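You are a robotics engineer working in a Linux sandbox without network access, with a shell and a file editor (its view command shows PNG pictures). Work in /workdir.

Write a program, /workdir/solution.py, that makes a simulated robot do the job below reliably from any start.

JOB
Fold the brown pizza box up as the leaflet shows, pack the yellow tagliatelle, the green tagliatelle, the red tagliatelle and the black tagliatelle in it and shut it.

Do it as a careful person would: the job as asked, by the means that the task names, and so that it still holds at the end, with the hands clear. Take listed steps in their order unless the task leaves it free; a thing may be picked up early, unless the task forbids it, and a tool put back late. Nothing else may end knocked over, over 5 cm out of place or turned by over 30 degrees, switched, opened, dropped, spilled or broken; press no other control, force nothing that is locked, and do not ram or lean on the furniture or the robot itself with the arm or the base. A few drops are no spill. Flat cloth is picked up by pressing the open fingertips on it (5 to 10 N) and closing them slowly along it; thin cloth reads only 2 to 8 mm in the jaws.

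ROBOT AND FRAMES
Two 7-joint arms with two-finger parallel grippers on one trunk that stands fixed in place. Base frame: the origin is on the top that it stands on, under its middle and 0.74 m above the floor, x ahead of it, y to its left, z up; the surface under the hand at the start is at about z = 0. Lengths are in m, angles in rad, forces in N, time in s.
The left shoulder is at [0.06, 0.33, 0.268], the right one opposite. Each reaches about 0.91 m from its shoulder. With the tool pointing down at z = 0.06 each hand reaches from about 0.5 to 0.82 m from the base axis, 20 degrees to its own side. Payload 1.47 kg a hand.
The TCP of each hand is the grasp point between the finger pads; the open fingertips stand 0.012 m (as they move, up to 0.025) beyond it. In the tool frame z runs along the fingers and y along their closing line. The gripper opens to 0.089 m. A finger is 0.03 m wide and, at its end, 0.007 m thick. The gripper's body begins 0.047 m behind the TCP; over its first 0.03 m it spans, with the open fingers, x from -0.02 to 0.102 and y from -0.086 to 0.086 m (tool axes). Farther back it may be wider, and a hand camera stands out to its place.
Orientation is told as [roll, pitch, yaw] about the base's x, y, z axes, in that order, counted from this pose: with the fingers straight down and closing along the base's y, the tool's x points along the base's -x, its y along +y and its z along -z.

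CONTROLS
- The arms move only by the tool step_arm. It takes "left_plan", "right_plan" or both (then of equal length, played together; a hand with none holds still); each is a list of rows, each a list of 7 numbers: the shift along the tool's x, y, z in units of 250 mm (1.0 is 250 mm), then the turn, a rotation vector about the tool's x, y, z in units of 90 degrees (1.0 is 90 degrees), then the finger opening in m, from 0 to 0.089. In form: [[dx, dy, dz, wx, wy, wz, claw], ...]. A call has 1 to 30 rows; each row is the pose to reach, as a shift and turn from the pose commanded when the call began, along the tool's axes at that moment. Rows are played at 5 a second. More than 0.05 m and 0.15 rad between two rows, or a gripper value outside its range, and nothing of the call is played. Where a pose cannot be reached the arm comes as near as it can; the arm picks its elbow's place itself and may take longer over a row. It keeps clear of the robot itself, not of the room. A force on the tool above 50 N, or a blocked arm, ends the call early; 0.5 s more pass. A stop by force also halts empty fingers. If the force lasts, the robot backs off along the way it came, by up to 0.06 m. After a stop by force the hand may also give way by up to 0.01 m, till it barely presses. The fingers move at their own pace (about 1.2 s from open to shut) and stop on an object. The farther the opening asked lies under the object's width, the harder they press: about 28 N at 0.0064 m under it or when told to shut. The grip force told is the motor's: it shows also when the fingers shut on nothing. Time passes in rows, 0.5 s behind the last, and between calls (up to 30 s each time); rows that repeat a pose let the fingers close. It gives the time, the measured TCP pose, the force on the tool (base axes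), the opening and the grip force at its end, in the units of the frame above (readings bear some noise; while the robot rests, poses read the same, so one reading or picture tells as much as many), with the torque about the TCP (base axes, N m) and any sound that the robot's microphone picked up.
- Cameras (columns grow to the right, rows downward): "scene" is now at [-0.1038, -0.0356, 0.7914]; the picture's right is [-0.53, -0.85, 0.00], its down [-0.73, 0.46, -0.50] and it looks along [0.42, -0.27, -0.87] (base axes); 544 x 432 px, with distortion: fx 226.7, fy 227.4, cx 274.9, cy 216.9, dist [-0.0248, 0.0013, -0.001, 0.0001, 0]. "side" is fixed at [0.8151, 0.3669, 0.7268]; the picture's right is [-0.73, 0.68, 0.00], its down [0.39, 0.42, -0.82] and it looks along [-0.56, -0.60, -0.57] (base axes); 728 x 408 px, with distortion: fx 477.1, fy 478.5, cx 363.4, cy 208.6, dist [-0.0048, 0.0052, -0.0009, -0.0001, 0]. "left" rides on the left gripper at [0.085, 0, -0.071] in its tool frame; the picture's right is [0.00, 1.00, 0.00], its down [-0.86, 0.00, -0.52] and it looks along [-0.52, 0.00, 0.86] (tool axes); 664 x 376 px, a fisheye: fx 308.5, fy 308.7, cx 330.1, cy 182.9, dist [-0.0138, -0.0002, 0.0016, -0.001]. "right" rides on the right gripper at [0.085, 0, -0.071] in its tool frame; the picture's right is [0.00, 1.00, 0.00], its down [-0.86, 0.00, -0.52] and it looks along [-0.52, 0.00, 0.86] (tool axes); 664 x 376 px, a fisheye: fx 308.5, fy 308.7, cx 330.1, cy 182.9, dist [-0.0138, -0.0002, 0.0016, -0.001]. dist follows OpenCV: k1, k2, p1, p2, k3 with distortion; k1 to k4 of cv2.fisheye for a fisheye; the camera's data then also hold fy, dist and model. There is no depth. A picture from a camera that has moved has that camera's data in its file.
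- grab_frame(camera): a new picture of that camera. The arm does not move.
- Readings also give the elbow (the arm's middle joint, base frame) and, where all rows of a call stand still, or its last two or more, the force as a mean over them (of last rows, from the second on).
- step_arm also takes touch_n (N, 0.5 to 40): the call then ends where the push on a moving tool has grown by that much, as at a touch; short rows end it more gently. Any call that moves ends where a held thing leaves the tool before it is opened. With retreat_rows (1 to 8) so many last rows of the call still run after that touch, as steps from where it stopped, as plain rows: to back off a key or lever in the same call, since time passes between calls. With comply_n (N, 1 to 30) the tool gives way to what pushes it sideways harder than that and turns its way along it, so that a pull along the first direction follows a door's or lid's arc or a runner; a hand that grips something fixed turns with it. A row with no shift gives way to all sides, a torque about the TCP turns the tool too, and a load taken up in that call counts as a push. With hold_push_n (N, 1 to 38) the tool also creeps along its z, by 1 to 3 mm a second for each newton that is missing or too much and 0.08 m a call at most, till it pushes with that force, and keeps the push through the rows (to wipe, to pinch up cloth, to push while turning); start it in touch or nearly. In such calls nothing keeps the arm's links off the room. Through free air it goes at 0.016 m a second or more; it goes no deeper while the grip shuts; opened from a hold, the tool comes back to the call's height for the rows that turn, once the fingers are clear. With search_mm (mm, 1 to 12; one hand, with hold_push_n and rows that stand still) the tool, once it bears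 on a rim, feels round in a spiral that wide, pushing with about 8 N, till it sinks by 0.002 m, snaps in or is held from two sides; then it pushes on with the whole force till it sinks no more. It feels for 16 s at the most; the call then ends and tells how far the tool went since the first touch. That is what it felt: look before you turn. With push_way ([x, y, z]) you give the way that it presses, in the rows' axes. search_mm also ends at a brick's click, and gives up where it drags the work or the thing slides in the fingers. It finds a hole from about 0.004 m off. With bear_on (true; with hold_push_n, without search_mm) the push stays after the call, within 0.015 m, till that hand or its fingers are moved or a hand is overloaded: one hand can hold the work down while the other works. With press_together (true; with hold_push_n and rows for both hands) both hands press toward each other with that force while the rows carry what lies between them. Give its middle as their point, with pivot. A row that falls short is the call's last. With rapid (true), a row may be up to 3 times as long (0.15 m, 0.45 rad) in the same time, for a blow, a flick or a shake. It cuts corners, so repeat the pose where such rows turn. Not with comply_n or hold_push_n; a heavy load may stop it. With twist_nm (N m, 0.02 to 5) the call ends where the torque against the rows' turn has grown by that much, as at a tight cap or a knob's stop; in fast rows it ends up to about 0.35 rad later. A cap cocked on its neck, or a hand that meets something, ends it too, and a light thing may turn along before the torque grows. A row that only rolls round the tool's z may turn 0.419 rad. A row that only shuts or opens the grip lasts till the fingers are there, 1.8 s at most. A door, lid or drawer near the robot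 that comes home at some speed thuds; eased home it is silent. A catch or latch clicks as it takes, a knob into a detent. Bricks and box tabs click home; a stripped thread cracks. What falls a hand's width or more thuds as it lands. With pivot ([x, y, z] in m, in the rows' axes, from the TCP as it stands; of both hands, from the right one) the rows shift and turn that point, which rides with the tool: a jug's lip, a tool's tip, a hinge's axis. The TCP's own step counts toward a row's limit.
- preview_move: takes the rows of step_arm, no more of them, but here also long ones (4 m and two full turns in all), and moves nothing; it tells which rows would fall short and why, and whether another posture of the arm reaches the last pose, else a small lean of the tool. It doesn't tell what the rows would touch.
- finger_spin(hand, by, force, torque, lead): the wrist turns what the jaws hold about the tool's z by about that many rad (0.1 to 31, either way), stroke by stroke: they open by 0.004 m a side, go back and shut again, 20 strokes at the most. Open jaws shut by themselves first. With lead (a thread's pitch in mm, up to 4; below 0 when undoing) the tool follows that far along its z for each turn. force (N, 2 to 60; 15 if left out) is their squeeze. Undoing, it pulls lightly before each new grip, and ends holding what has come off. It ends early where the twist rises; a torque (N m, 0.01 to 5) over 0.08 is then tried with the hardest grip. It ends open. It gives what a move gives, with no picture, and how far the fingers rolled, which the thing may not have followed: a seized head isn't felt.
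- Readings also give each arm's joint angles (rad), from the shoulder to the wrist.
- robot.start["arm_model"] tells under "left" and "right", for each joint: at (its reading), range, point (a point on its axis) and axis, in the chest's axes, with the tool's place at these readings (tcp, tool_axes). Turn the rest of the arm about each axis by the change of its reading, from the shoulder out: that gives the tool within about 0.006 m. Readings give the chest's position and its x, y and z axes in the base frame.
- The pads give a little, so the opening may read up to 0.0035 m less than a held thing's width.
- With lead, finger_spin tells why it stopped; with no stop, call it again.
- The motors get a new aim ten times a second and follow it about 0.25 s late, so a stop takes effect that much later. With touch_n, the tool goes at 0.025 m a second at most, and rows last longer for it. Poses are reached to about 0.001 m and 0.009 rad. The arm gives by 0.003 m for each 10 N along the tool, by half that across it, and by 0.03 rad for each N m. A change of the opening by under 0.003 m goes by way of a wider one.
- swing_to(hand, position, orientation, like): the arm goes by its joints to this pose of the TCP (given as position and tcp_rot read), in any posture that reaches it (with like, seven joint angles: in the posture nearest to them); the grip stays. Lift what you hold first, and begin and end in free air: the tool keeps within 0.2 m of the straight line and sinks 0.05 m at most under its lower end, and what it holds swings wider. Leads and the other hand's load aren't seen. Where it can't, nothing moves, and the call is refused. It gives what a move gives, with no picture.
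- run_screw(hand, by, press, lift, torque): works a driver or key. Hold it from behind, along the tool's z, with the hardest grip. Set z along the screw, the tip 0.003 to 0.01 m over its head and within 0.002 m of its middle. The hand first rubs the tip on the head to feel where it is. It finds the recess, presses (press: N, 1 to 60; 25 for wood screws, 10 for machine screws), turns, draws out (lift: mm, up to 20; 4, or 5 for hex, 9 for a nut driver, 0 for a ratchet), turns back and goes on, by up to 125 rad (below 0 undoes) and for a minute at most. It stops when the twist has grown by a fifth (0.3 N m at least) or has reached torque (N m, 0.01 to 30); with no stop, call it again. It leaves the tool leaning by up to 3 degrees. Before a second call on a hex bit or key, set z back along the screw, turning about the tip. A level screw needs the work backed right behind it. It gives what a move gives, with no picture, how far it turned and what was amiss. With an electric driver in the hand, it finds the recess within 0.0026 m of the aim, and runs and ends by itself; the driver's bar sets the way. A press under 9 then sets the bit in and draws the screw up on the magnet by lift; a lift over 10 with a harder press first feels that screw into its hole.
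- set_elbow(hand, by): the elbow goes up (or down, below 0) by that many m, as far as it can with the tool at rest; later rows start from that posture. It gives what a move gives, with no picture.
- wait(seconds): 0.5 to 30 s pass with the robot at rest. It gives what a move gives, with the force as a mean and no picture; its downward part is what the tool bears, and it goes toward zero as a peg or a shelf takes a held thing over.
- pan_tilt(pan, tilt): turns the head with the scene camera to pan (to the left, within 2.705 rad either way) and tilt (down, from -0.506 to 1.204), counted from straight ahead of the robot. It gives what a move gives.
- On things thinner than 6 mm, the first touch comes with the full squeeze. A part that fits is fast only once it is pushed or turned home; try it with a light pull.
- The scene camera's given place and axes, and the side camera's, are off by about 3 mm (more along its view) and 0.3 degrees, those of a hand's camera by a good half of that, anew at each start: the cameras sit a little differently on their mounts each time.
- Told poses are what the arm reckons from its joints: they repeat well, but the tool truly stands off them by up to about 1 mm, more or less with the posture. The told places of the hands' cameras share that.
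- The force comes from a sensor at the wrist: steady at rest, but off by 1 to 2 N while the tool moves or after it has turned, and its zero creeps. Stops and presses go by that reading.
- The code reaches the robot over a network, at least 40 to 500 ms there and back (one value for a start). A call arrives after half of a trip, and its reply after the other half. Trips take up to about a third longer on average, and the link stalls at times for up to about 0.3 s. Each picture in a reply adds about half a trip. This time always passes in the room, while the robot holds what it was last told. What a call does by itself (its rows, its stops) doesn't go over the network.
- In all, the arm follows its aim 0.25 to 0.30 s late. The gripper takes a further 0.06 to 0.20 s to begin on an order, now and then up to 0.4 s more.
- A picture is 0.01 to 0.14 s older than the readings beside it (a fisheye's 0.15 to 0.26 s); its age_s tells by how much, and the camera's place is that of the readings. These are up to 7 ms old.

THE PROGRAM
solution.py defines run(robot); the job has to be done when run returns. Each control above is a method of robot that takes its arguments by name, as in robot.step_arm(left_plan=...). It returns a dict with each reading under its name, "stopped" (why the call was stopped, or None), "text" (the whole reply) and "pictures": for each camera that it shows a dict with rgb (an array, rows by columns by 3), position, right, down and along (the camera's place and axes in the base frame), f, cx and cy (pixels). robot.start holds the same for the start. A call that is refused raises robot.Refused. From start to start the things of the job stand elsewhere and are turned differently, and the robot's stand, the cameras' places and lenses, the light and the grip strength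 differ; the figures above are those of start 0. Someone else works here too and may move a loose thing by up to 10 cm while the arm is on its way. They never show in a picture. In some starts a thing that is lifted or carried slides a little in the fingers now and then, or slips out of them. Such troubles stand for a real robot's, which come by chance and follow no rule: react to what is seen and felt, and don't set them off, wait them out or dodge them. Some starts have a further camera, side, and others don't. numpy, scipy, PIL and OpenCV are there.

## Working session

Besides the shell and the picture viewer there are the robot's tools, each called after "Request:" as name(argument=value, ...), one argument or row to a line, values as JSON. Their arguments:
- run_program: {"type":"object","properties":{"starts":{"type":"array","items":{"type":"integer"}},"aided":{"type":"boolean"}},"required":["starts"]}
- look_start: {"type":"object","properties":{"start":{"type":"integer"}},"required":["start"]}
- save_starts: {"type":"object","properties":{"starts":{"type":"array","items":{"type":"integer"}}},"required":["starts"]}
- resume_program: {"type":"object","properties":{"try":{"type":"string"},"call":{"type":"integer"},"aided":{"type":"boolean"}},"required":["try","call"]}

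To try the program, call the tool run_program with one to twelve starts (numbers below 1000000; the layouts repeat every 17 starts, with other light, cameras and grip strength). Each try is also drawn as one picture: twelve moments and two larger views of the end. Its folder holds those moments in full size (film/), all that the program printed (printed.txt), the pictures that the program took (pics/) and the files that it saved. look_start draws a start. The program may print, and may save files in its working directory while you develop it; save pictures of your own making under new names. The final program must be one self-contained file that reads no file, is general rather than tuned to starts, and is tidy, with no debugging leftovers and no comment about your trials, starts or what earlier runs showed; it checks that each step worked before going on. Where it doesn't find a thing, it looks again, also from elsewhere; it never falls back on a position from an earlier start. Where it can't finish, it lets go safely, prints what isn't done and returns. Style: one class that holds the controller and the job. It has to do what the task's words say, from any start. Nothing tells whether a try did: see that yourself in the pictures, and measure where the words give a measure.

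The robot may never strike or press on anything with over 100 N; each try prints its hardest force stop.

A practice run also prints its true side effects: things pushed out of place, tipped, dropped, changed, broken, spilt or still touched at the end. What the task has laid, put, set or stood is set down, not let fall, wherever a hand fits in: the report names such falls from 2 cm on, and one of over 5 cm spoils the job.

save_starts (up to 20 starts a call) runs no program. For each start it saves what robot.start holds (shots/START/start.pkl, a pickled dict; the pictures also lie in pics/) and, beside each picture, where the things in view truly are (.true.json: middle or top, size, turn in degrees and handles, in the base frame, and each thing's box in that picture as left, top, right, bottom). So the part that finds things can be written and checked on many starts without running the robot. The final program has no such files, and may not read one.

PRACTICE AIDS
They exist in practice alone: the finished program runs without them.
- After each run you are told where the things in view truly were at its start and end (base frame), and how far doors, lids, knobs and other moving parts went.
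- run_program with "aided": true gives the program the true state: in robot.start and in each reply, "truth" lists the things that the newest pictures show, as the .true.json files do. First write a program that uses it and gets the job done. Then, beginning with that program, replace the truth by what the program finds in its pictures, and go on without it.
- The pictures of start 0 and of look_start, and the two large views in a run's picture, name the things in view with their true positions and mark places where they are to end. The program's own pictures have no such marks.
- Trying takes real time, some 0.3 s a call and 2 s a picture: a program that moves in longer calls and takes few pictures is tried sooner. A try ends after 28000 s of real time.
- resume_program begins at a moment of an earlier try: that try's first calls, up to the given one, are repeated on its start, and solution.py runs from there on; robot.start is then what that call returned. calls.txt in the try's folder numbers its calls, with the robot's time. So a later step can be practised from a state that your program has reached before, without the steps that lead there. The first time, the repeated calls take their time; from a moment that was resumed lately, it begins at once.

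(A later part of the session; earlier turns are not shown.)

```bash
cd /workdir; cat src/d_place.py
```

```text
    # ---- finding room for the box ----

    def sweep_cost(self, places, task):
        """The cost of the card's passing near the room, and of the fingers' passing near loose things."""
        places = np.asarray(places)
        rot, shift = inverse(turn(Z, places[..., 2])), places[..., None, :] * [1, 1, 0]
        gap = self.room_gap(task.sweep @ rot + shift, 0.0)
        tips = np.array([stroke[1][0] for stroke in task.strokes[::3]])
        loose = sample(self.clutter, tips @ rot + shift).min(-1) - 0.015
        return np.where(gap > 0.002, 0.4 * crowding(gap) + 0.5 * crowding(np.maximum(loose, -0.01)), np.inf)

    def rough_costs(self, places, task):
        """A quick estimate of what a task costs at each of many places."""
        def reach(paths):
            spine = np.array([[[p + rot[:, 2] * depth for depth in (0.01, -0.08, -0.27)]
                               for p, rot, _ in (path[k] for k in np.linspace(1, len(path) - 1, 4).astype(int))]
                              for path in paths])
            spine = spine[np.unique((spine[:, :, 2] / 0.05).round().reshape(len(spine), -1), axis=0, return_index=True)[1]]
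            spine = spine[::len(spine) // 16 + 1]
            points = (spine.reshape(-1, 3) @ inverse(turn(Z, places[:, 2])) + places[:, None] * [1, 1, 0]).reshape(-1, *spine.shape)
            gap = self.room_gap(points, np.array([0.02, 0.055, 0.06])).min(2)
            costs = {}
            for hand, arm in self.arms.items():
                way = points[..., 2, :2] - arm["point"][0, :2]
                stretch = np.interp(np.linalg.norm(way, axis=-1), [0.13, 0.19, 0.27, 0.34, 0.6, 0.66, 0.72],
                                    [6, 1.4, 0.9, 0.2, 0.3, 1, 6])
                cost = stretch.max(2) + crowding(gap) + 3 * (gap < 0)
                costs[hand] = cost.min(1), points[np.arange(len(places)), cost.argmin(1), :, 2, 1].mean(1)
            return costs

        work, hold, *sequels = (reach(paths) for paths in (task.strokes, task.holds, *task.sequels))
        totals = []
        for hand, leftward in zip(HANDS, (1, -1)):
            crossing = np.maximum(0, 0.08 - leftward * (work[hand][1] - hold[OTHER[hand]][1]))
            totals.append(work[hand][0] + hold[OTHER[hand]][0] + 6 * crossing
                          + sum(0.6 * sequel[player][0] for sequel, player in zip(sequels, (hand, OTHER[hand]))))
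        return np.minimum(*totals) + self.sweep_cost(places, task)

    def chart(self, turns):
        """A grid of places for the box (yaw, x, y), and for each how much the card there is in something's way."""
        loose = np.min([self.clutter, leaflet_distance(self.leaflet, MAP), self.wall_distance(MAP)], 0)
        inside, fixed = self.table_margin(MAP), self.fixed_distance(MAP + 0.02 * Z)
        nuisance = (loose < 0.002) + 0.015 * (fixed < 0) + 0.003 * (inside < 0)
        offset = ((self.place[:2] - MAP[0, 0, :2]) / CELL).round().astype(int) % 2
        cells = np.s_[offset[0]::2, offset[1]::2]
        places, hits, gaps = [], [], []
        for yaw in self.place[2] + 2 * np.pi * np.arange(turns) / turns:
            whole, standing = np.zeros((2, 81, 81), np.uint8)
            for outline in outlines((0, 0, yaw), self.folds).values():
                for shape in (whole, standing)[:1 + (outline[:, 2].max() > 0.015)]:
                    cv2.fillPoly(shape, [(16 * (outline[:, 1::-1] / CELL + 40)).round().astype(np.int32)], 1, shift=4)
            gap = cv2.erode(loose.astype("f4"), whole - cv2.erode(whole, None))
            gaps.append(np.minimum(gap, cv2.erode(fixed.astype("f4"), standing) if standing.any() else 1)[cells])
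            hits.append((cv2.filter2D(nuisance, -1, whole.astype(float)) + 5 * (inside < 0.07))[cells])
            places.append(MAP[cells] + yaw * Z)
        gaps, start = np.array(gaps), np.linalg.norm(places[0][..., :2] - self.place[:2], axis=-1).argmin()
        blocked = gaps < min(0.001, gaps.flat[start] - 0.001)
        return np.array(places), np.maximum(hits, 0) + 1.5 * np.clip(1 - gaps / 0.02, 0, 2) ** 2 + 200 * blocked

    def slide_paths(self, places, hits):
        """The effort of sliding the box to each charted place, and a function that gives the path to one."""
        node = np.arange(hits.size).reshape(hits.shape)
        start = np.linalg.norm(places[0, ..., :2] - self.place[:2], axis=-1).argmin()
        toll = np.maximum(hits - hits.flat[start], 0)
        pairs = [(node[:, :-1], node[:, 1:], 0.02), (node[:, :, :-1], node[:, :, 1:], 0.02), (node, np.roll(node, 1, 0), 0.035)]
        a, b, length = (np.concatenate([np.broadcast_to(pair[k], pair[0].shape).ravel() for pair in pairs]) for k in range(3))
        graph = sparse.csr_matrix((length * (1 + 3 * (toll.flat[a] + toll.flat[b])), (a, b)), (hits.size,) * 2)
        effort, before = sparse.csgraph.dijkstra(graph, False, start, True)

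        def straightened(cells):
            line = np.linspace(cells[0], cells[-1], len(cells))
            tolls = [ndimage.map_coordinates(toll, path.T, order=1, mode="grid-wrap").sum() for path in (line, cells)]
            if len(cells) < 3 or tolls[0] < 1.2 * tolls[1] + 0.5:
                return [cells[-1]]
            return straightened(cells[:len(cells) // 2 + 1]) + straightened(cells[len(cells) // 2:])

        def path_to(goal):
            nodes = [goal]
            while nodes[-1] != start:
                nodes.append(before[nodes[-1]])
            cells = np.array(np.unravel_index(nodes[::-1], hits.shape), float).T
            cells[:, 0] = np.unwrap(cells[:, 0], period=len(hits))
            corners = np.array(straightened(cells))
            steps = [2 * CELL, 2 * CELL, 2 * np.pi / len(hits)]
            return np.vstack([self.place, places[0, 0, 0] + corners[:, [1, 2, 0]] * steps])

        return effort, path_to

    def better_path(self, tasks, later, cost_here):
        """A path to a place where one of the tasks is easier than here, or None. Later tasks count a little."""
        places, hits = self.chart(36 if self.walls() else 1)
        effort, path_to = self.slide_paths(places, hits)
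        places, extra = places.reshape(-1, 3), (1.2 if self.walls() else 4) * effort + 0.5 * hits.ravel()
        near = np.flatnonzero(extra < extra.min() + 3)
        near = np.r_[effort.argmin(), np.random.default_rng(len(self.heard)).permutation(near)[:4000]]
        rough = np.array([self.rough_costs(places[near], task) for task in tasks])
        rest = np.minimum(rough, 4)
        extra = extra[near] + 0.5 * (rest.sum(0) - rest.min(0)) / max(len(tasks) - 1, 1) ** 0.5
        extra += sum(0.3 * np.minimum(self.rough_costs(places[near], task), 4) / len(later) ** 0.5 for task in later)
        score, found = rough.min(0) + extra, []
        for attempt in range(30):
            k = score.argmin()
            if score[k] == np.inf or attempt >= 8 and len(found) >= 4:
                break
            task = tasks[rough[:, k].argmin()]
            plans = self.duo_plans(places[near[k]], task) if k else []
            self.trace("candidate", places[near[k]] * [1, 1, 57.3], rough[:, k], extra[k], plans[0].cost if plans else None)
            if plans:
                found.append((plans[0].cost + extra[k], near[k], task, plans))
            apart = places[near] - places[near[k]]
            apart = np.hypot(np.linalg.norm(apart[:, :2], axis=1), 0.2 * wrap(apart[:, 2]))
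            score += 0.6 * np.exp(-(apart / 0.06) ** 2)
            score[k] = np.inf
        here, goal = self.place, None
        for cost, node, task, plans in sorted(found, key=lambda entry: entry[0])[:4]:
            self.place = places[node]
            if cost < cost_here + extra[0] - 0.7 and self.routable(task, plans, plans[0].cost + 0.5):
                goal = node
                break
        self.place = here
        return None if goal is None else path_to(goal)

    def make_room(self, names, later):
        """Moves the box till one of the named steps can be done well; gives that step, its task and its plans."""
        for attempt in range(8):
            tasks = [self.task(name, self.folds) for name in names]
            cost, choice = np.inf, None
            for k in np.argsort([self.rough_costs(self.place[None], task)[0] for task in tasks])[:2]:
                plans = self.routable(tasks[k], self.duo_plans(self.place, tasks[k]), cost)
                if plans:
                    cost, choice = plans[0].cost, (names[k], tasks[k], plans)
            self.trace("here", choice and choice[0], round(cost, 2))
            if cost < EASY + 0.6 * len(tasks[0].sequels) + 0.4 * attempt + 0.8 * (not self.walls()):
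                break
            folds = {**self.folds, **{key: angle for name in names for key, angle in RESTS[name].items()}}
            path = self.better_path(tasks, [self.task(name, folds) for name in later], cost)
            if path is None or not (self.slide if self.walls() else self.drag)(path):
                break
            self.look("moved")
            choice = None
        if choice is None:
            raise Hitch("there is no room to work on the box")
        return choice

    def walls(self):
        """Where the box can be taken hold of: points on its standing walls, each with the way outward."""
        grips = []
        for name, offsets in (("right side", (-0.05, 0, 0.05)), ("left side", (-0.05, 0, 0.05)), ("front wall", (0,)),
                              ("right lid wing", (0,)), ("left lid wing", (0,))):
            if self.folds[name] > 70 and ("lid" not in name or self.folds["back wall"] < 5):
                _, crease, out, _ = PANELS[name]
                point = crease - 0.0033 * out * (name == "front wall")
                grips += [(point * [1, 1, 0] + offset * np.cross(Z, out), out) for offset in offsets]
        return grips

    def slide(self, path):
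        """Takes the box by one of its standing walls and slides it as far along a path as one grip allows."""
        along = np.r_[0, np.cumsum(np.linalg.norm(np.diff(path, axis=0) * [1, 1, 0.2], axis=1))]
        depth, gap = (0.036, 0.03) if self.folds["back wall"] > 5 else (0.02, 0.044)
        grips = [(tip_pose(point + (depth + 0.015 * abs(np.sin(tilt))) * Z, upright(sign * out) @ turn(Y, tilt), 0.0), tilt)
                 for (point, out), sign, tilt in itertools.product(self.walls(), (1, -1), (0, -0.35, 0.35))]
        for share, limit in ((1, 2.2), (0.65, 2.5), (0.4, 3), (1, 5), (0.2, np.inf)):
            marks = np.linspace(0, share * along[-1], int(share * along[-1] / 0.015) + 2)
            places = np.transpose([np.interp(marks, along, column) for column in path.T])
            keys = places[np.linspace(0, len(places) - 1, 6).round().astype(int)]
            strokes = [[raised(placed(keys[0], (*shut[:2], gap)), 0.075), *(placed(key, shut) for key in keys),
                        raised(placed(keys[-1], (*shut[:2], gap)), 0.075)] for shut, _ in grips]
            room = np.array([box_gap(HOME, self.folds, hand_balls(*shut[:2], gap)[4:], HAND_RADII[4:]) for shut, _ in grips])
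            handicap = np.abs([tilt for _, tilt in grips]) - 100 * np.minimum(room + 0.005, 0)
            for plan in self.solo_plans(strokes, HANDS, handicap)[:3]:
                if plan.cost < limit and self.arrange(plan.goals, {plan.hand: gap}):
                    self.trace("slide", round(plan.cost, 2), plan.hand, share, places[-1] * [1, 1, 57.3], len(path) - 1)
                    if self.stayed("slide"):
                        self.pull(plan.hand, grips[plan.stroke][0], gap, places)
                    return True
        return False

    def pull(self, hand, shut, gap, places):
        self.move(hand, [placed(self.place, (*shut[:2], gap))], step=0.025)
        self.grip(hand, 0.0)
        if self.now[hand + "_opening"] < 0.0008:
            raise Hitch("the fingers missed the wall")
        error, fading = self.place - places[0], np.linspace(1, 0, len(places))[:, None]
        self.move(hand, [placed(place, shut) for place in (places + error * fading)[1:]], step=0.02, turn_step=0.1)
        self.place = places[-1].copy()
        self.grip(hand, gap)
        self.shift(hand, 0.075 * Z)

    def drag(self, path):
        """Presses the fingertips on the flat blank and draws it along the first leg of a path."""
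        way = (path[1] - path[0]) * [1, 1, 0]
        way *= min(1, 0.13 / np.linalg.norm(way))
        stride = way * DRAG_SLIP + 0.008 * unit(way)
        holds = self.hold_strokes([(0, 0), (0, 0.06), (0, 0.12), (0, 0.2)], -Y, self.folds, leans=(0,), sides=(-0.3, 0, 0.3))
        strokes = [[placed(self.place + share * stride, pose) for share, pose in ((0, over), (0, touch), (1, touch), (1, over))]
                   for over, touch in holds]
        for plan in self.solo_plans(strokes, HANDS, [3 * abs(touch[0][1] - 0.06) for _, touch in holds])[:4]:
            if self.arrange(plan.goals, {plan.hand: 0.0}):
                self.trace("drag", round(plan.cost, 2), plan.hand, (self.place + way) * [1, 1, 57.3])
                if self.stayed("drag"):
                    self.press(plan.hand, holds[plan.stroke], -22 * Z)
                    self.shift(plan.hand, stride, step=0.006)
                    self.place = self.place + way
                    self.shift(plan.hand, 0.012 * Z, step=0.006)
                    self.shift(plan.hand, 0.085 * Z)
                return True
        return False

    def stayed(self, tag):
        """Looks once more from where the hands hover; tells whether the box is still where it was planned for."""
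        before = self.place.copy()
        self.look("before " + tag)
        return np.linalg.norm((self.place - before) * [1, 1, 0.3]) < 0.015
```

```bash
cd /workdir; sed -n 1,270p src/e_act.py
```

```text
    # ---- holding the box down ----

    def hold_strokes(self, points, away_from, folds, height=CARD, leans=(0.0, 0.3), sides=(0.0,)):
        """Ways to press the shut fingertips on one of the points."""
        touches = []
        for point in points:
            point = np.array([*point, height])
            away = unit((point - away_from) * [1, 1, 0])
            for lean, side, yaw in itertools.product(leans, sides, np.arange(6) * np.pi / 3):
                rot = turn(np.cross(Z, away), lean) @ turn(away, side) @ upright(turn(Z, yaw) @ away)
                touches.append(tip_pose(point + Z * (np.abs(rot[2, :2]) @ [0.013, 0.006]), rot, 0.0))
        balls = hand_balls(*(np.array(column) for column in zip(*touches)))
        clear = box_gap(HOME, folds, balls[:, 2:], HAND_RADII[2:]) > 0.003
        return [[raised(touch, 0.085), touch] for touch, good in zip(touches, clear) if good]

    def press(self, hand, hold, push):
        """Presses on the box with the given push (box frame)."""
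        touch, wanted = placed(self.place, hold[1]), -turn(Z, self.place[2]) @ push
        self.move(hand, [raised(touch, 0.008)])
        landing = self.tip(hand)
        self.move(hand, [raised(touch, push[2] / 7000)], step=0.007)
        for _ in range(5):
            error = self.force(hand) - wanted
            if np.linalg.norm(error) < max(0.13 * np.linalg.norm(wanted), 3):
                break
            self.shift(hand, np.clip(error / 3000, -0.005, 0.005))
        self.trace("press", hand, self.force(hand), 1000 * (self.tip(hand) - landing))
        if self.force(hand)[2] < wanted[2] / 2:
            raise Hitch("the holding hand found nothing to press on")
        slip = (self.tip(hand) - landing) * [1, 1, 0]
        self.place = self.place + slip * max(0, 1 - 0.001 / max(np.linalg.norm(slip), 1e-6))

    def ease(self, hand):
        """Takes back the push of a holding hand, without rubbing it over the card."""
        rest = self.pose(hand)
        self.move(hand, [raised((rest[0], *self.aim[hand][1:]), -0.002)])

    def let_go(self, hand):
        self.ease(hand)
        self.move(hand, [raised(self.aim[hand], 0.006), raised(self.aim[hand], 0.088)])

    # ---- the steps' tasks ----

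    def task(self, name, folds):
        """The choices for one step, on a box that is folded as given."""
        kind = {"inner wall": self.roll_task, "back wall": self.lift_task, "lid": self.shut_task}
        strokes, holds, push, *more = kind.get(name, self.ear_task if "ear" in name else self.flap_task)(name, folds)
        passed = {"back wall": 90} if name in ("back wall", "lid") else RESTS[name]
        stages = [{**folds, **{key: share * angle for key, angle in passed.items()}} for share in (0.3, 0.6, 1)]
        sweep = np.vstack([subdivided(outline, 0.05) for stage in stages for outline in outlines(HOME, stage).values()])
        sweep = sweep[sweep[:, 2] > 0.02]
        return Task(strokes, holds, push, sweep[np.unique((sweep / 0.035).round(), axis=0, return_index=True)[1]], *more)

    def do_step(self, name, task, plans):
        """Presses the box down with one hand and does the step with the other; tells whether it came to that."""
        for plan in plans[:4]:
            if self.arrange(plan.goals, {plan.hand: task.strokes[plan.stroke][0][2], OTHER[plan.hand]: 0.0}):
                break
        else:
            raise Hitch("the arms found no way to the box")
        self.trace("STEP", name, round(plan.cost, 2), plan.hand, plan.stroke, task.holds[plan.hold][1][0])
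        if not self.stayed(name):
            return False
        self.press(OTHER[plan.hand], task.holds[plan.hold], task.push)
        self.touched = set(RESTS[name]) | ({PANELS[name][0]} if "ear" in name else set())
        self.bent |= self.touched
        kind = {"inner wall": self.roll_front, "back wall": self.raise_lid, "lid": self.shut_lid}
        kind.get(name, self.fold_ear if "ear" in name else self.fold_flap)(name, plan, task)
        self.folds.update(RESTS[name])
        return True

    def play(self, hand, poses, **options):
        """Plays poses that are given in the box frame."""
        self.move(hand, [placed(self.place, pose) for pose in poses], **options)

    # ---- sides, wings and the lid's flap ----

    def edge_stroke(self, crease, out, face, path):
        """A hand's poses for a path (outward from a crease, up) of the lower edge of one of its faces."""
        kind, sign, tilt = face
        if kind == "pad":
            rot, gap, offset = turn(np.cross(out, Z), -0.04) @ upright(sign * out), WIDE, [0, sign * WIDE / 2, 0]
        else:
            rot, gap = turn(np.cross(out, Z), 0.015) @ upright(sign * np.cross(Z, out)), 0.0
            offset = [sign * 0.015, 0, 0]
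        rot, corner = turn(out, tilt) @ rot, (0.015 if kind == "pad" else 0.007) * abs(np.sin(tilt))
        return [tip_pose(crease + u * out + (z + corner) * Z - rot @ offset, rot, gap) for u, z in path]

    def push_path(self, name):
        """A flap's length, and the path of a finger's edge that pushes it over once it is a little raised."""
        _, crease, out, outline = PANELS[name]
        length = ((outline - crease) @ out).max()
        path = [(length * np.cos(t) + CARD / 2 * np.sin(t), max(0.003, length * np.sin(t) - 0.017 + 0.004 * t))
                for t in np.radians(np.linspace(25, 80, 5))]
        grip = length - 0.012
        for t in np.radians(np.linspace(92, BENDS[name.split()[-1]][0], 5)):
            path.append((grip * np.cos(t) + CARD / 2 * np.sin(t), CARD / 2 + grip * np.sin(t) - CARD / 2 * np.cos(t)))
        return length, path

    def flap_options(self, name):
        """Where along a flap, and with which face, a hand may push it."""
        _, crease, out, _ = PANELS[name]
        offsets = (-0.03, 0, 0.03) if "wing" in name else (-0.05, -0.025, 0, 0.025, 0.05)
        return [(crease * [1, 1, 0] + offset * np.cross(Z, out), out, face) for offset in offsets
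                for face in itertools.product(("pad", "rim"), (1, -1), FLAP_TILTS)]

    def flap_task(self, name, folds):
        _, crease, out, _ = PANELS[name]
        (length, path), options, along = self.push_path(name), self.flap_options(name), np.cross(Z, out)
        sketch = [(length + 0.008, 0.09), (length + 0.008, 0), path[2], path[5], path[7], path[-1], (path[-1][0], 0.09)]
        if name == "lid flap":
            depths = (0.16,)
        else:
            side, part = name.split(" ", 1)
            depths = (0.14, 0.2) if folds[f"{OTHER[side]} {part}"] < 10 else (0.11, 0.14)
        holds = self.hold_strokes([(crease - depth * out + offset * along)[:2] for depth in depths
                                   for offset in (-0.06, -0.03, 0, 0.03, 0.06)], crease, folds, sides=(0, -0.3, 0.3))
        tips = np.array([p + rot[:, 2] * fingertip(0) for _, (p, rot, _) in holds])
        slant = np.array([abs(rot[:, 2] @ along) for _, (_, rot, _) in holds])
        handicap = [(((tips - point) @ along) / 0.06) ** 2 + slant + 2.5 * abs(face[2]) for point, _, face in options]
        return [self.edge_stroke(*option, sketch) for option in options], holds, 7 * out - HOLD_FORCE * Z, np.array(handicap)

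    def pry(self, hand, option, length, preload=17):
        """Feels for a flat flap's edge, pushes hard against it and carries it up by friction."""
        def follow_edge(points, **options):
            self.play(hand, self.edge_stroke(*option, points), **options)

        way = turn(Z, self.place[2]) @ option[1]
        follow_edge([(length + 0.011, z) for z in (0.012, 0.005, 0.002, 0.001, 0.0002, -0.0005, -0.0012)])
        floor = (self.pose(hand)[0] - self.edge_stroke(*option, [(length, 0)])[0][0])[2]
        low, reach = floor - 0.0008, length - 0.004
        self.trace("floor", round(floor, 4), self.force(hand))
        follow_edge([(length + 0.001, low), (reach, low)], step=0.006)
        for _ in range(4):
            short = preload - self.force(hand) @ way
            if short < 5:
                break
            reach -= min(0.005, short / 2800)
            follow_edge([(reach, low)])
        give = (self.pose(hand)[0] - self.aim[hand][0]) @ way
        shift = reach + give - length
        radius = length - give - max(0, preload - self.force(hand) @ way) / 2800
        self.trace("pry floor %.1f shift %.1f force %.0f" % (floor * 1000, shift * 1000, self.force(hand) @ way))
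        if self.force(hand) @ way < 5:
            raise Hitch("the finger missed the card's edge")
        self.place = self.place + shift * way
        follow_edge([(radius * np.cos(t), floor + CARD / 2 * (1 - np.cos(t)) + radius * np.sin(t))
                     for t in np.radians([3, 8, 15, 24, 34, 45, 55])])

    def fold_flap(self, name, plan, _):
        hand, (length, path), (crease, out, face) = plan.hand, self.push_path(name), self.flap_options(name)[plan.stroke]
        approach = [(length + 0.008, 0.012), (length + 0.004, 0.004)]
        if self.folds[name] < 18:
            self.pry(hand, (crease, out, face), length)
            approach = [(length + 0.006) * np.array([np.cos(t), np.sin(t)]) for t in np.radians([55, 40, 25])] + approach
        self.play(hand, self.edge_stroke(crease, out, face, approach))
        self.play(hand, self.edge_stroke(crease, out, face, path))
        self.wait(DWELL)
        self.peek("bent", hand)
        self.play(hand, self.edge_stroke(crease, out, face, [(path[-1][0] + 0.012, 0.06), (path[-1][0] + 0.02, 0.09)]))
        self.let_go(OTHER[hand])
        for ear in PANELS:
            if PANELS[ear][0] == name:
                self.folds[ear] = -11.0
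                self.bent.add(ear)

    # ---- ears ----

    def ear_stroke(self, name, folds, yaw):
        """A shut hand's sweep that turns an ear inward about its upright crease."""
        side, crease, out, _ = PANELS[name]
        rot, shift = panel_frames(HOME, folds)[side]
        up, inward = rot @ PANELS[side][2], rot @ Z
        foot = rot @ (PANELS[side][1] + crease * Y) + shift + 0.016 * up
        tool = turn(up, yaw) @ np.column_stack([np.cross(out, -up), out, -up])
        poses = []
        for t, clear in [(np.radians(-20), 0.008)] + [(t, 0) for t in np.radians(np.linspace(0, BENDS["ear"][0], 9))]:
            along, normal = out * np.cos(t) + inward * np.sin(t), inward * np.cos(t) - out * np.sin(t)
            corner = tool[:, :2] @ (np.tanh(6 * normal @ tool[:, :2]) * [0.015, 0.011])
            poses.append(tip_pose(foot + 0.038 * along - (CARD / 2 + clear) * normal - corner, tool, 0.0))
        last = poses[-1][0] - 0.012 * normal
        return [(poses[0][0] + 0.07 * up, tool, 0.0), *poses, (last + 0.012 * up, tool, 0.0), (last + 0.07 * up, tool, 0.0)]

    def nudge_stroke(self, name, tool):
        """A shut hand's push that sets the side wall upright next to one of its ears."""
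        side, crease, _, _ = PANELS[name]
        out = PANELS[side][2]
        rot = upright(unit(tool[:, 1] * [1, 1, 0]))
        corner = np.abs(out @ rot[:, :2]) @ [0.015, 0.007]
        wall = PANELS[side][1] * X + 0.6 * crease * Y + (corner + CARD / 2) * out
        return [tip_pose(wall + u * out + z * Z, rot, 0.0)
                for u, z in [(0.024, 0.08), (0.024, 0.038), (-0.001, 0.038), (0.012, 0.042), (0.012, 0.09)]]

    def ear_task(self, name, folds):
        side, crease, _, _ = PANELS[name]
        strokes = [self.ear_stroke(name, folds, yaw) for yaw in np.arange(8) * np.pi / 4]
        if any(folds[ear] > 45 for ear, panel in PANELS.items() if panel[0] == side and ear != name):
            strokes = [stroke + self.nudge_stroke(name, stroke[0][1]) for stroke in strokes]
        points = [(x, y) for x in (-0.055, 0, 0.055) for y in (-0.06, 0, 0.06) if np.hypot(x - crease[0], y - crease[1]) > 0.15]
        return strokes, self.hold_strokes(points, crease, folds, leans=(0, 0.35)), -15 * Z

    def fold_ear(self, name, plan, task):
        hand, stroke = plan.hand, task.strokes[plan.stroke]
        self.play(hand, stroke[1:11], step=0.025)
        self.peek("bent", hand)
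        self.play(hand, stroke[11:], step=0.025)
        self.let_go(OTHER[hand])

    # ---- the front wall ----

    def roll_stroke(self, sign, tilt, path):
        """A hand's poses for a path of its inner fingertip: outward from the front crease, up, lean, opening (mm)."""
        poses = []
        for u, z, lean, gap in path:
            rot = turn(X, np.radians(lean)) @ upright(sign * Y) @ turn(Y, tilt)
            corner = 0.015 * np.sign(tilt) * rot[:, 0] * [0, 1, 1]
            poses.append(tip_pose(corner + [0, -0.0965 - u / 1000, z / 1000], rot, gap / 1000, sign))
        return poses

    def straddle(self, front, top, inner, low):
        """Where the fingertips stand that hold the front's three creases at these angles (see roll_stroke)."""
        ways = [np.array([np.cos(t), np.sin(t)]) for t in np.radians(np.cumsum([front, top, inner]))]
        normals = [np.array([way[1], -way[0]]) for way in ways]
        outer = [0, 1.5] + low * ways[0] + 1.5 * normals[0]
        tip = [0, 1.5] + 53.6 * ways[0] + 6.6 * ways[1] + 35 * ways[2] + 1.5 * normals[2]
        lean = max(np.arctan2(tip[1] - outer[1], outer[0] - tip[0]), 0)
        gap = (outer - tip) @ normals[0] / (normals[0] @ [np.cos(lean), -np.sin(lean)])
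        return (*tip, np.degrees(lean), gap)

    def roll_paths(self, sign, tilt):
        """The poses that curl the front over, straddle it, tuck the inner wall in and lean the palm on the wall's top."""
        curl = [(122, 25, 0, 0), (118, 4, 0, 0), (106, 16, 0, 0), (98, 42, 0, 0), (80, 63, 0, 0), (54, 79, 0, 0),
                (26, 83, 0, 0), (4, 78, 0, 0), (-12, 70, 0, 0)]
        catch = [(-13, 70, 0, 22), (-14, 70, 0, 44), *[(-15, 69, 2, 64)] * 4, (-16, 68, 12, 64), (-19, 66, 26, 64),
                 self.straddle(80, 13, 82, 44)]
        tuck = [self.straddle(*state) for state in [
            (90, 12, 78, 44), (90, 15, 90, 38), (90, 35, 90, 26), (90, 55, 90, 20), (90, 75, 90, 20)]]
        tuck += [(-8, 22, 0, 9), (-3.3, 22, 0, 0)]
        rot = upright(sign * Y)
        lean = [tip_pose([0, -0.0932, z] + rot[:, 0] * x, rot @ turn(Y, max(tilt, np.radians(angle))), 0.012)
                for x, z, angle in [(0.01, 0.028, 20), (0.03, 0.03, 45), (0.03, 0.022, 45)]]
        return [self.roll_stroke(sign, tilt, path) for path in (curl, catch, tuck)] + [lean]

    def roll_task(self, name, folds):
        strokes = []
        for sign, tilt in ROLL_GRIPS:
            curl, catch, tuck, lean = self.roll_paths(sign, tilt)
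            start = self.edge_stroke(FRONT_EDGE, -Y, ("pad", -sign, 0), [(FRONT_FLAP + 0.008, z) for z in (0.09, 0)])
            strokes.append([*start, curl[5], catch[-2], tuck[-1], lean[0], lean[-1], raised(lean[-1], 0.08)])
        holds = self.hold_strokes([(x, 0.072) for x in (-0.02, 0, 0.02)], FRONT_EDGE, folds, sides=(0, -0.3, 0.3))
        handicap = np.add.outer([2 * abs(tilt) for _, tilt in ROLL_GRIPS], [abs(touch[1][0, 2]) for _, touch in holds])
        return strokes, holds, -7 * Y - HOLD_FORCE * Z, handicap

    def roll_front(self, name, plan, _):
        hand, (sign, tilt) = plan.hand, ROLL_GRIPS[plan.stroke]
        option, (curl, catch, tuck, lean) = (FRONT_EDGE, -Y, ("pad", -sign, 0)), self.roll_paths(sign, tilt)
        if sum(self.folds[part] for part in RESTS[name]) < 18:
            self.pry(hand, option, FRONT_FLAP)
            around = [(FRONT_FLAP + 0.008) * np.array([np.cos(t), np.sin(t)]) for t in np.radians([55, 40])]
            self.play(hand, self.edge_stroke(*option, around + [(FRONT_FLAP + 0.02, 0.04)]))
            self.play(hand, self.roll_stroke(sign, tilt, [(70, 65, 0, 89), (100, 65, 0, 0), (122, 65, 0, 0)]))
        else:
            self.play(hand, self.roll_stroke(sign, tilt, [(122, 110, 0, 0)]))
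        if self.folds["front wall"] > 5 or self.folds["inner wall"] > 60:
            lift = [(122, 25, 0, 0), (100, 3, 0, 0), (55, 3, 0, 0), (42, 14, 0, 0), (25, 30, 0, 0), (8, 38, 0, 0), (90, 45, 0, 0)]
            self.play(hand, self.roll_stroke(sign, tilt, lift), step=0.012)
            curl = curl[4:]
        for path in (curl, catch):
            self.play(hand, path, step=0.015, turn_step=0.1)
```

```bash
cd /workdir; sed -n 271,521p src/e_act.py; cat src/g_run.py
```

```text
            self.peek("roll", hand)
        self.heard = ""
        self.play(hand, tuck + tuck[-1:] * 2, step=0.005, turn_step=0.04)
        self.peek("roll", hand)
        if self.now[hand + "_opening"] > 0.028:
            raise Hitch("a finger caught on the front wall")
        self.ease(OTHER[hand])
        self.play(hand, lean, step=0.008, turn_step=0.1)
        clicked = any(self.push_home(hand) for _ in range(3))
        self.grip(hand, 0.03)
        self.shift(hand, 0.085 * Z)
        self.let_go(OTHER[hand])
        if clicked:
            self.touched = set()

    def push_home(self, hand):
        """Pinches the double wall and bears down on it, giving way sideways; tells whether its tabs clicked."""
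        self.grip(hand, 0.0)
        self.grip(hand, 0.007)
        self.trace("pinch", self.now[hand + "_opening"], self.force(hand))
        for _ in range(14):
            if "click" in self.heard:
                break
            force = self.force(hand)
            self.shift(hand, np.clip(force * [1, 1, 0] / 6000, -0.002, 0.002) - min(0.003, (44 - force[2]) / 3500) * Z)
        self.peek("click" if "click" in self.heard else "NO CLICK", hand)
        self.shift(hand, 0.012 * Z, step=0.006)
        return "click" in self.heard

    # ---- the lid ----

    def lift_task(self, name, folds):
        frames, strokes = panel_frames(HOME, {**folds, "back wall": 0, "lid": 0}), []
        hinge, start = PANELS["back wall"][1], np.clip(folds["back wall"], 0, 40)
        for side, lean, sign in itertools.product(HANDS, (0.45, 0.62, 0.8), (1, -1)):
            (rot, shift), (_, crease, out, _) = frames[side + " lid wing"], PANELS[side + " lid wing"]
            up, inward = rot @ out, rot @ Z
            tool = turn(inward, lean * np.sign(out[0])) @ np.column_stack([np.cross(sign * inward, -up), sign * inward, -up])
            p = tip_pose(rot @ (crease + (0.01 + 0.015 * np.sin(lean)) * out - 0.045 * Y) + shift, tool, 0.0)[0]
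            arc = [(hinge + spin @ (p - hinge), spin @ tool, 0.0) for spin in turn(X, np.radians(np.linspace(start, 88, 13)))]
            (p0, r0, _), (p1, r1, _) = arc[0], arc[-1]
            if box_gap(HOME, {**folds, "back wall": 0}, hand_balls(p, tool, 0.04)[6:], HAND_RADII[6:]) > 0.003:
                strokes.append([(p0 + 0.07 * Z, r0, 0.04), (p0, r0, 0.04), *arc, (p1 - 0.045 * Y + 0.02 * Z, r1, 0.04)])
        points = [(x, -0.02) for x in (-0.04, 0, 0.04)]
        return strokes, self.hold_strokes(points, 0.3 * Y, {**folds, "back wall": 90}, CARD, (0.1, 0.4), (0, -0.45, 0.45)), -25 * Z

    def raise_lid(self, name, plan, task):
        hand, stroke = plan.hand, task.strokes[plan.stroke]
        self.play(hand, stroke[1:2])
        self.grip(hand, 0.0)
        if self.now[hand + "_opening"] < 0.0008:
            raise Hitch("the fingers missed the lid")
        self.play(hand, stroke[3:-1], step=0.025)
        self.wait(DWELL)
        self.peek("lifted", "scene")
        self.grip(hand, 0.04)
        self.play(hand, stroke[-1:])
        self.let_go(OTHER[hand])

    def lid_point(self, rise, along):
        """The point on the lid's outside, so far from its hinge, when it stands by rise (degrees) over the box."""
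        return PANELS["back wall"][1] + 0.0532 * Z + turn(X, np.radians(180 - rise)) @ [0, along, -CARD / 2]

    def sweep_stroke(self, yaw, side):
        """A shut hand's sweep that takes the leaning lid from behind and brings it over the box."""
        def touching(point, normal, lean):
            rot = turn(X, -lean) @ turn(Y, side) @ upright(turn(Z, yaw) @ X)
            return tip_pose(point + rot[:, :2] @ (np.tanh(6 * normal @ rot[:, :2]) * [0.015, 0.007]), rot, 0.0)

        stroke = []
        for t in np.radians([20, 20, 32, 45, 60, 75, 88]):
            corner, slant = PANELS["back wall"][1] + turn(X, t) @ [0, 0.2365, -CARD / 2], max(0.6 * (0.9 - t), 0)
            stroke.append(touching(corner + turn(X, -slant) @ [0, 0.012 * (not stroke), -0.022], Y, slant))
        for rise, along in zip(np.linspace(78, 35, 5), np.linspace(0.155, 0.08, 5)):
            stroke.append(touching(self.lid_point(rise, along), turn(X, np.radians(90 - rise)) @ Y, 0.25 * (78 - rise) / 43))
        return [raised(stroke[0], 0.13), *stroke]

    def tuck_stroke(self, sign, tilt):
        """An open hand's poses, one fingertip on the lid, while the other one tucks the flap in."""
        stroke = []
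        for rise, along, lean, gap in [(35, 0.166, 9, WIDE), (26, 0.166, 12, WIDE), (17, 0.167, 14, WIDE),
                                       (17, 0.167, 14, 0.052), (17, 0.15, 14, 0.052), (17, 0.13, 14, 0.052),
                                       (13, 0.131, 17, 0.052), (10.5, 0.134, 19, 0.052), (10, 0.145, 10, 0.07),
                                       (8, 0.16, 5, WIDE), (-1.5, 0.16, 5, WIDE)]:
            rot = turn(X, np.radians(lean)) @ upright(sign * Y) @ turn(Y, tilt)
            stroke.append(tip_pose(self.lid_point(rise, along) + 0.015 * np.sign(tilt) * rot[:, 0], rot, gap, sign))
        return [raised(stroke[0], 0.04), *stroke]

    def stop_stroke(self, sign, lean):
        """An open hand's poses that stand its fingers behind the back wall."""
        rot = turn(X, -lean) @ upright(sign * X)
        stop = tip_pose([0, 0.0985 + 0.015 * np.cos(lean), 0.032], rot, 0.07)
        back = (stop[0] + 0.025 * Y, rot, 0.07)
        return [raised(back, 0.07), back, stop]

    def shut_task(self, name, folds):
        strokes = [self.sweep_stroke(yaw, side) for yaw in np.arange(8) * np.pi / 4 for side in (-0.5, -0.25, 0, 0.25, 0.5)]
        holds = self.hold_strokes([(0, -0.0935)], 0.05 * Y, {**folds, **LID_SWEPT, "lid flap": 62}, WALL_HEIGHT,
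                                  (0.55, 0.75), (-0.35, 0, 0.35))
        stops = [self.stop_stroke(sign, lean) for sign in (1, -1) for lean in (0.2, 0.45, 0.7)]
        tucks = [self.tuck_stroke(sign, tilt) for sign in (1, -1) for tilt in np.linspace(-0.5, 0.5, 5)]
        return strokes, holds, -18 * Z, 0.0, (stops, tucks)

    def turn_for(self, hand, strokes, shared, start, other):
        """A stroke, and the swings to it from the start posture, past the other arm, which stays for its first few poses."""
        ways = self.postures(hand, [[placed(self.place, pose) for pose in stroke] for stroke in strokes], 30)
        if ways:
            still = self.balls(OTHER[hand], other, self.aim[OTHER[hand]][2])
            gaps = self.pair_gaps(hand, [way.balls[:shared * len(still)] for way in ways], [still])[:, 0]
            costs = np.where(gaps > 0, [way.cost + 0.2 * np.abs(way.posture - start).max() for way in ways] + crowding(gaps), np.inf)
            for rounds, k in itertools.product((1, 4), np.argsort(costs)[:min(5, (gaps > 0).sum())]):
                route = self.route(hand, start, ways[k].posture, other, rounds)
                if route:
                    return strokes[ways[k].stroke], route
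        raise Hitch(f"the {hand} hand found no way past the other one")

    def take_turn(self, hand, strokes, shared):
        """Brings one hand to the start of one of the strokes while the other one holds the lid."""
        stroke, route = self.turn_for(hand, strokes, shared, self.joints(hand), self.joints(OTHER[hand]))
        self.trace("turn", hand, len(route))
        if not self.arrange({hand: route[-1]}, {hand: stroke[0][2]}, [(hand, q) for q in route]):
            raise Hitch(f"the {hand} arm was stopped")
        return stroke

    def shut_exits(self, sweep, hold):
        """Where the rear hand goes from the end of its sweep, and the front one from its hold."""
        (p, rot, _), (touch, axes, _) = sweep[-1], hold[-1]
        return [(p + [0, 0.08, 0.02], rot, 0.0)], [raised(hold[-1], 0.005), (touch + 0.005 * Z - 0.05 * axes[:, 2], axes, 0.0)]

    def can_shut(self, task, plan):
        """Tells whether both hands will find their ways through the later moves of shutting the lid."""
        def after(hand, q, poses):
            for pose in poses:
                q = follow(self.arms[hand], q, *placed(self.place, pose)[:2])
            return q

        rear, front, folds = plan.hand, OTHER[plan.hand], self.folds
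        sweep, (stops, tucks) = task.strokes[plan.stroke], task.sequels
        rear_exit, front_exit = self.shut_exits(sweep, task.holds[plan.hold])
        swept, self.folds = after(rear, plan.goals[rear], sweep), {**folds, **LID_SWEPT}
        try:
            tuck, route = self.turn_for(front, tucks, 2, after(front, plan.goals[front], front_exit), swept)
            self.folds.update(LID_LOW)
            self.turn_for(rear, stops, 3, after(rear, swept, rear_exit), after(front, route[-1], tuck[:4]))
        except Hitch:
            return False
        finally:
            self.folds = folds
        return True

    def shut_lid(self, name, plan, task):
        rear, front, (stops, tucks) = plan.hand, OTHER[plan.hand], task.sequels
        rear_exit, front_exit = self.shut_exits(task.strokes[plan.stroke], task.holds[plan.hold])
        self.play(rear, task.strokes[plan.stroke][1:], step=0.02)
        self.folds.update(LID_SWEPT)
        self.peek("swept", rear)
        self.ease(front)
        self.play(front, front_exit)
        tuck = self.take_turn(front, tucks, 2)
        self.play(front, tuck[1:3], step=0.02)
        self.play(rear, rear_exit)
        self.play(front, tuck[3:4], step=0.02)
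        self.folds.update(LID_LOW)
        stop = self.take_turn(rear, stops, 3)
        self.play(rear, stop[1:], step=0.02)
        self.peek("stop", rear)
        self.play(front, tuck[4:7], step=0.008)
        self.peek("tucked", front)
        self.play(front, tuck[7:], step=0.008)
        self.peek("home", front)
        self.shift(front, 0.08 * Z)
        self.play(rear, stop[1::-1])

    # ---- the nests ----

    def nest_grasps(self, foot, tilt, gap):
        """Ways down to a nest that stands at the foot point, for a hand that leans by tilt."""
        strokes = []
        for yaw in np.arange(12) * np.pi / 6:
            rot = upright(turn(Z, yaw) @ X) @ turn(Y, tilt)
            p = tip_pose(foot + (0.005 + 0.015 * abs(np.sin(tilt))) * Z + rot[:, 2] * [1, 1, 0] * 0.004, rot, 0.055)[0]
            strokes.append([(p + 0.1 * Z, rot, gap), (p, rot, gap)])
        return strokes

    def put_choices(self, colour, tilt):
        """The strokes that set a nest down on its spot in the box, and the handicap of each."""
        strokes = self.nest_grasps(standing(np.array([*NEST_SPOTS[colour], CARD]), self.place), tilt, NEST_GRIP)
        balls = np.array([hand_balls(*down[:2], 0.066) for _, down in strokes])
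        return strokes, self.tightness(colour, balls, 0.012)

    def tightness(self, colour, balls, allowance=0.0):
        """The cost of each hand's balls being near the box's walls, the other nests or other things on the table."""
        gap = box_gap(self.place, self.folds, balls[:, 2:], HAND_RADII[2:])
        others = [(foot, NEST_RADIUS - allowance) for other, foot in self.nests.items() if other != colour]
        for foot, radius in others + [(point, CELL) for point in self.odds]:
            gap = np.minimum(gap, (np.linalg.norm(balls - foot - 0.014 * Z, axis=-1) - HAND_RADII).min(1) - radius)
        return 80 * np.maximum(0.008 - gap, 0)

    def pick(self, colour):
        """Takes a nest up; gives the hand that holds it and that hand's tilt."""
        plans = []
        for hand, tilt in itertools.product(HANDS, (0, -0.3, 0.3, -0.55, 0.55)):
            strokes = self.nest_grasps(self.nests[colour], tilt, 0.078)
            picks = self.solo_plans(strokes, (hand,), self.tightness(colour, np.array([hand_balls(*down) for _, down in strokes])))[:2]
            puts, handicap = self.put_choices(colour, tilt)
            for put in self.postures(hand, puts, 1, handicap) if picks else ():
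                plans += [(plan.cost + put.cost + 0.5 * abs(tilt), tilt, plan) for plan in picks]
        for cost, tilt, plan in sorted(plans, key=lambda entry: entry[0])[:5]:
            if self.arrange(plan.goals, {plan.hand: 0.078}):
                break
        else:
            raise Hitch("no hand gets at it")
        self.trace("pick", colour, round(cost, 2), plan.hand, tilt)
        hand, planned = plan.hand, self.nests[colour]
        if not self.find_nest(colour, self.views(hand)) or np.linalg.norm(self.nests[colour] - planned) > 0.025:
            raise Hitch("it is not where it was")
        over, down = self.nest_grasps(self.nests[colour], tilt, 0.078)[plan.stroke]
        self.move(hand, [over, raised(down, 0.04)], step=0.03)
        if not self.try_move(hand, [down], step=0.01, touch_n=6):
            if self.pose(hand)[0][2] > down[0][2] + BOARD:
                raise Hitch("a finger came down on something")
            self.shift(hand, 0.005 * Z)
        self.grip(hand, NEST_GRIP)
        self.trace("grasp", self.now[hand + "_opening"], self.now[hand + "_grasp_force"], self.force(hand))
        self.shift(hand, 0.1 * Z, step=0.025)
        return hand, tilt

    def holds_nest(self, hand):
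        return self.now[hand + "_grasp_force"] > 2 and self.now[hand + "_opening"] > NEST_GRIP + 0.001

    def put(self, colour, hand, tilt):
        for _ in range(3):
            strokes, handicap = self.put_choices(colour, tilt)
            plan = next((plan for plan in self.solo_plans(strokes, (hand,), handicap)[:4]
                         if self.holds_nest(hand) and self.arrange(plan.goals, {})), None)
            if not self.holds_nest(hand):
                raise Hitch("it slipped out of the fingers")
            if plan is not None and self.stayed("put"):
                break
        else:
            raise Hitch("the arm found no way to the box")
        over, down = self.put_choices(colour, tilt)[0][plan.stroke]
        self.move(hand, [over, raised(down, 0.03)], step=0.03)
        self.try_move(hand, [raised(down, -0.002)], step=0.01, touch_n=4)
        self.trace("put", round(plan.cost, 2), "over %.1f" % (1000 * (self.pose(hand)[0] - down[0])[2]), self.force(hand), self.now[hand + "_opening"])
        held = self.holds_nest(hand)
        self.nests[colour] = self.tip(hand) * [1, 1, 0] + CARD * Z
        self.grip(hand, 0.064)
        self.shift(hand, 0.1 * Z)
        if not held:
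            raise Hitch("it slipped out of the fingers")

    # ---- the job ----

    def is_folded(self, name):
        return all(self.folds[key] > angle - SLACK[key.split()[-1]] for key, angle in RESTS[name].items())

    def took(self, name):
        """Looks whether a step has taken, and more thoroughly if it seems not to or if it is the last one."""
        self.look("after")
        if name == "lid" or not self.is_folded(name):
            self.inspect()
        if not self.is_folded(name):
            return False
        self.folds.update(RESTS[name])
        self.touched = set()
        return True

    def fold(self, names, later):
        """Does the steps of one stage, the handiest first, and does again those that didn't take."""
        for _ in range(len(names) + 6):
            try:
                name, task, plans = self.make_room([name for name in names if name not in self.done], later)
                if self.do_step(name, task, plans) and self.took(name):
                    self.done.append(name)
            except Hitch as hitch:
                self.log("HITCH", hitch)
                self.retreat()
                self.inspect()
            if set(names) <= set(self.done):
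                return
        raise Hitch("could not fold the " + " and the ".join(name for name in names if name not in self.done))

    def pack(self, colour):
        """Sets a nest down in the box; one that fell or that lies badly is taken up again."""
        if colour not in self.nests:
            self.seek_nest(colour, self.views("scene"))
        for _ in range(8):
            try:
                self.put(colour, *self.pick(colour))
                set_down = True
            except Hitch as hitch:
                self.log("HITCH", hitch)
                self.retreat()
                set_down = False
            self.seek_nest(colour, self.look("packed"))
            if set_down and np.abs(seen_from(self.place, self.nests[colour])).max() < 0.055:
                self.done.append(colour)
                return
        raise Hitch(f"could not pack the {colour} tagliatelle")

    def run(self):
        try:
            self.survey()
            for names, later in zip(STAGES[:-1], STAGES[1:]):
                self.fold(names, later)
            self.make_room(STAGES[-1], ())
            for colour in NEST_SPOTS:
                self.pack(colour)
            self.fold(STAGES[-1], ())
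            print("The box is folded, packed and shut.")
        except Hitch as hitch:
            self.retreat()
            print(f"Not finished: {hitch}.")
```

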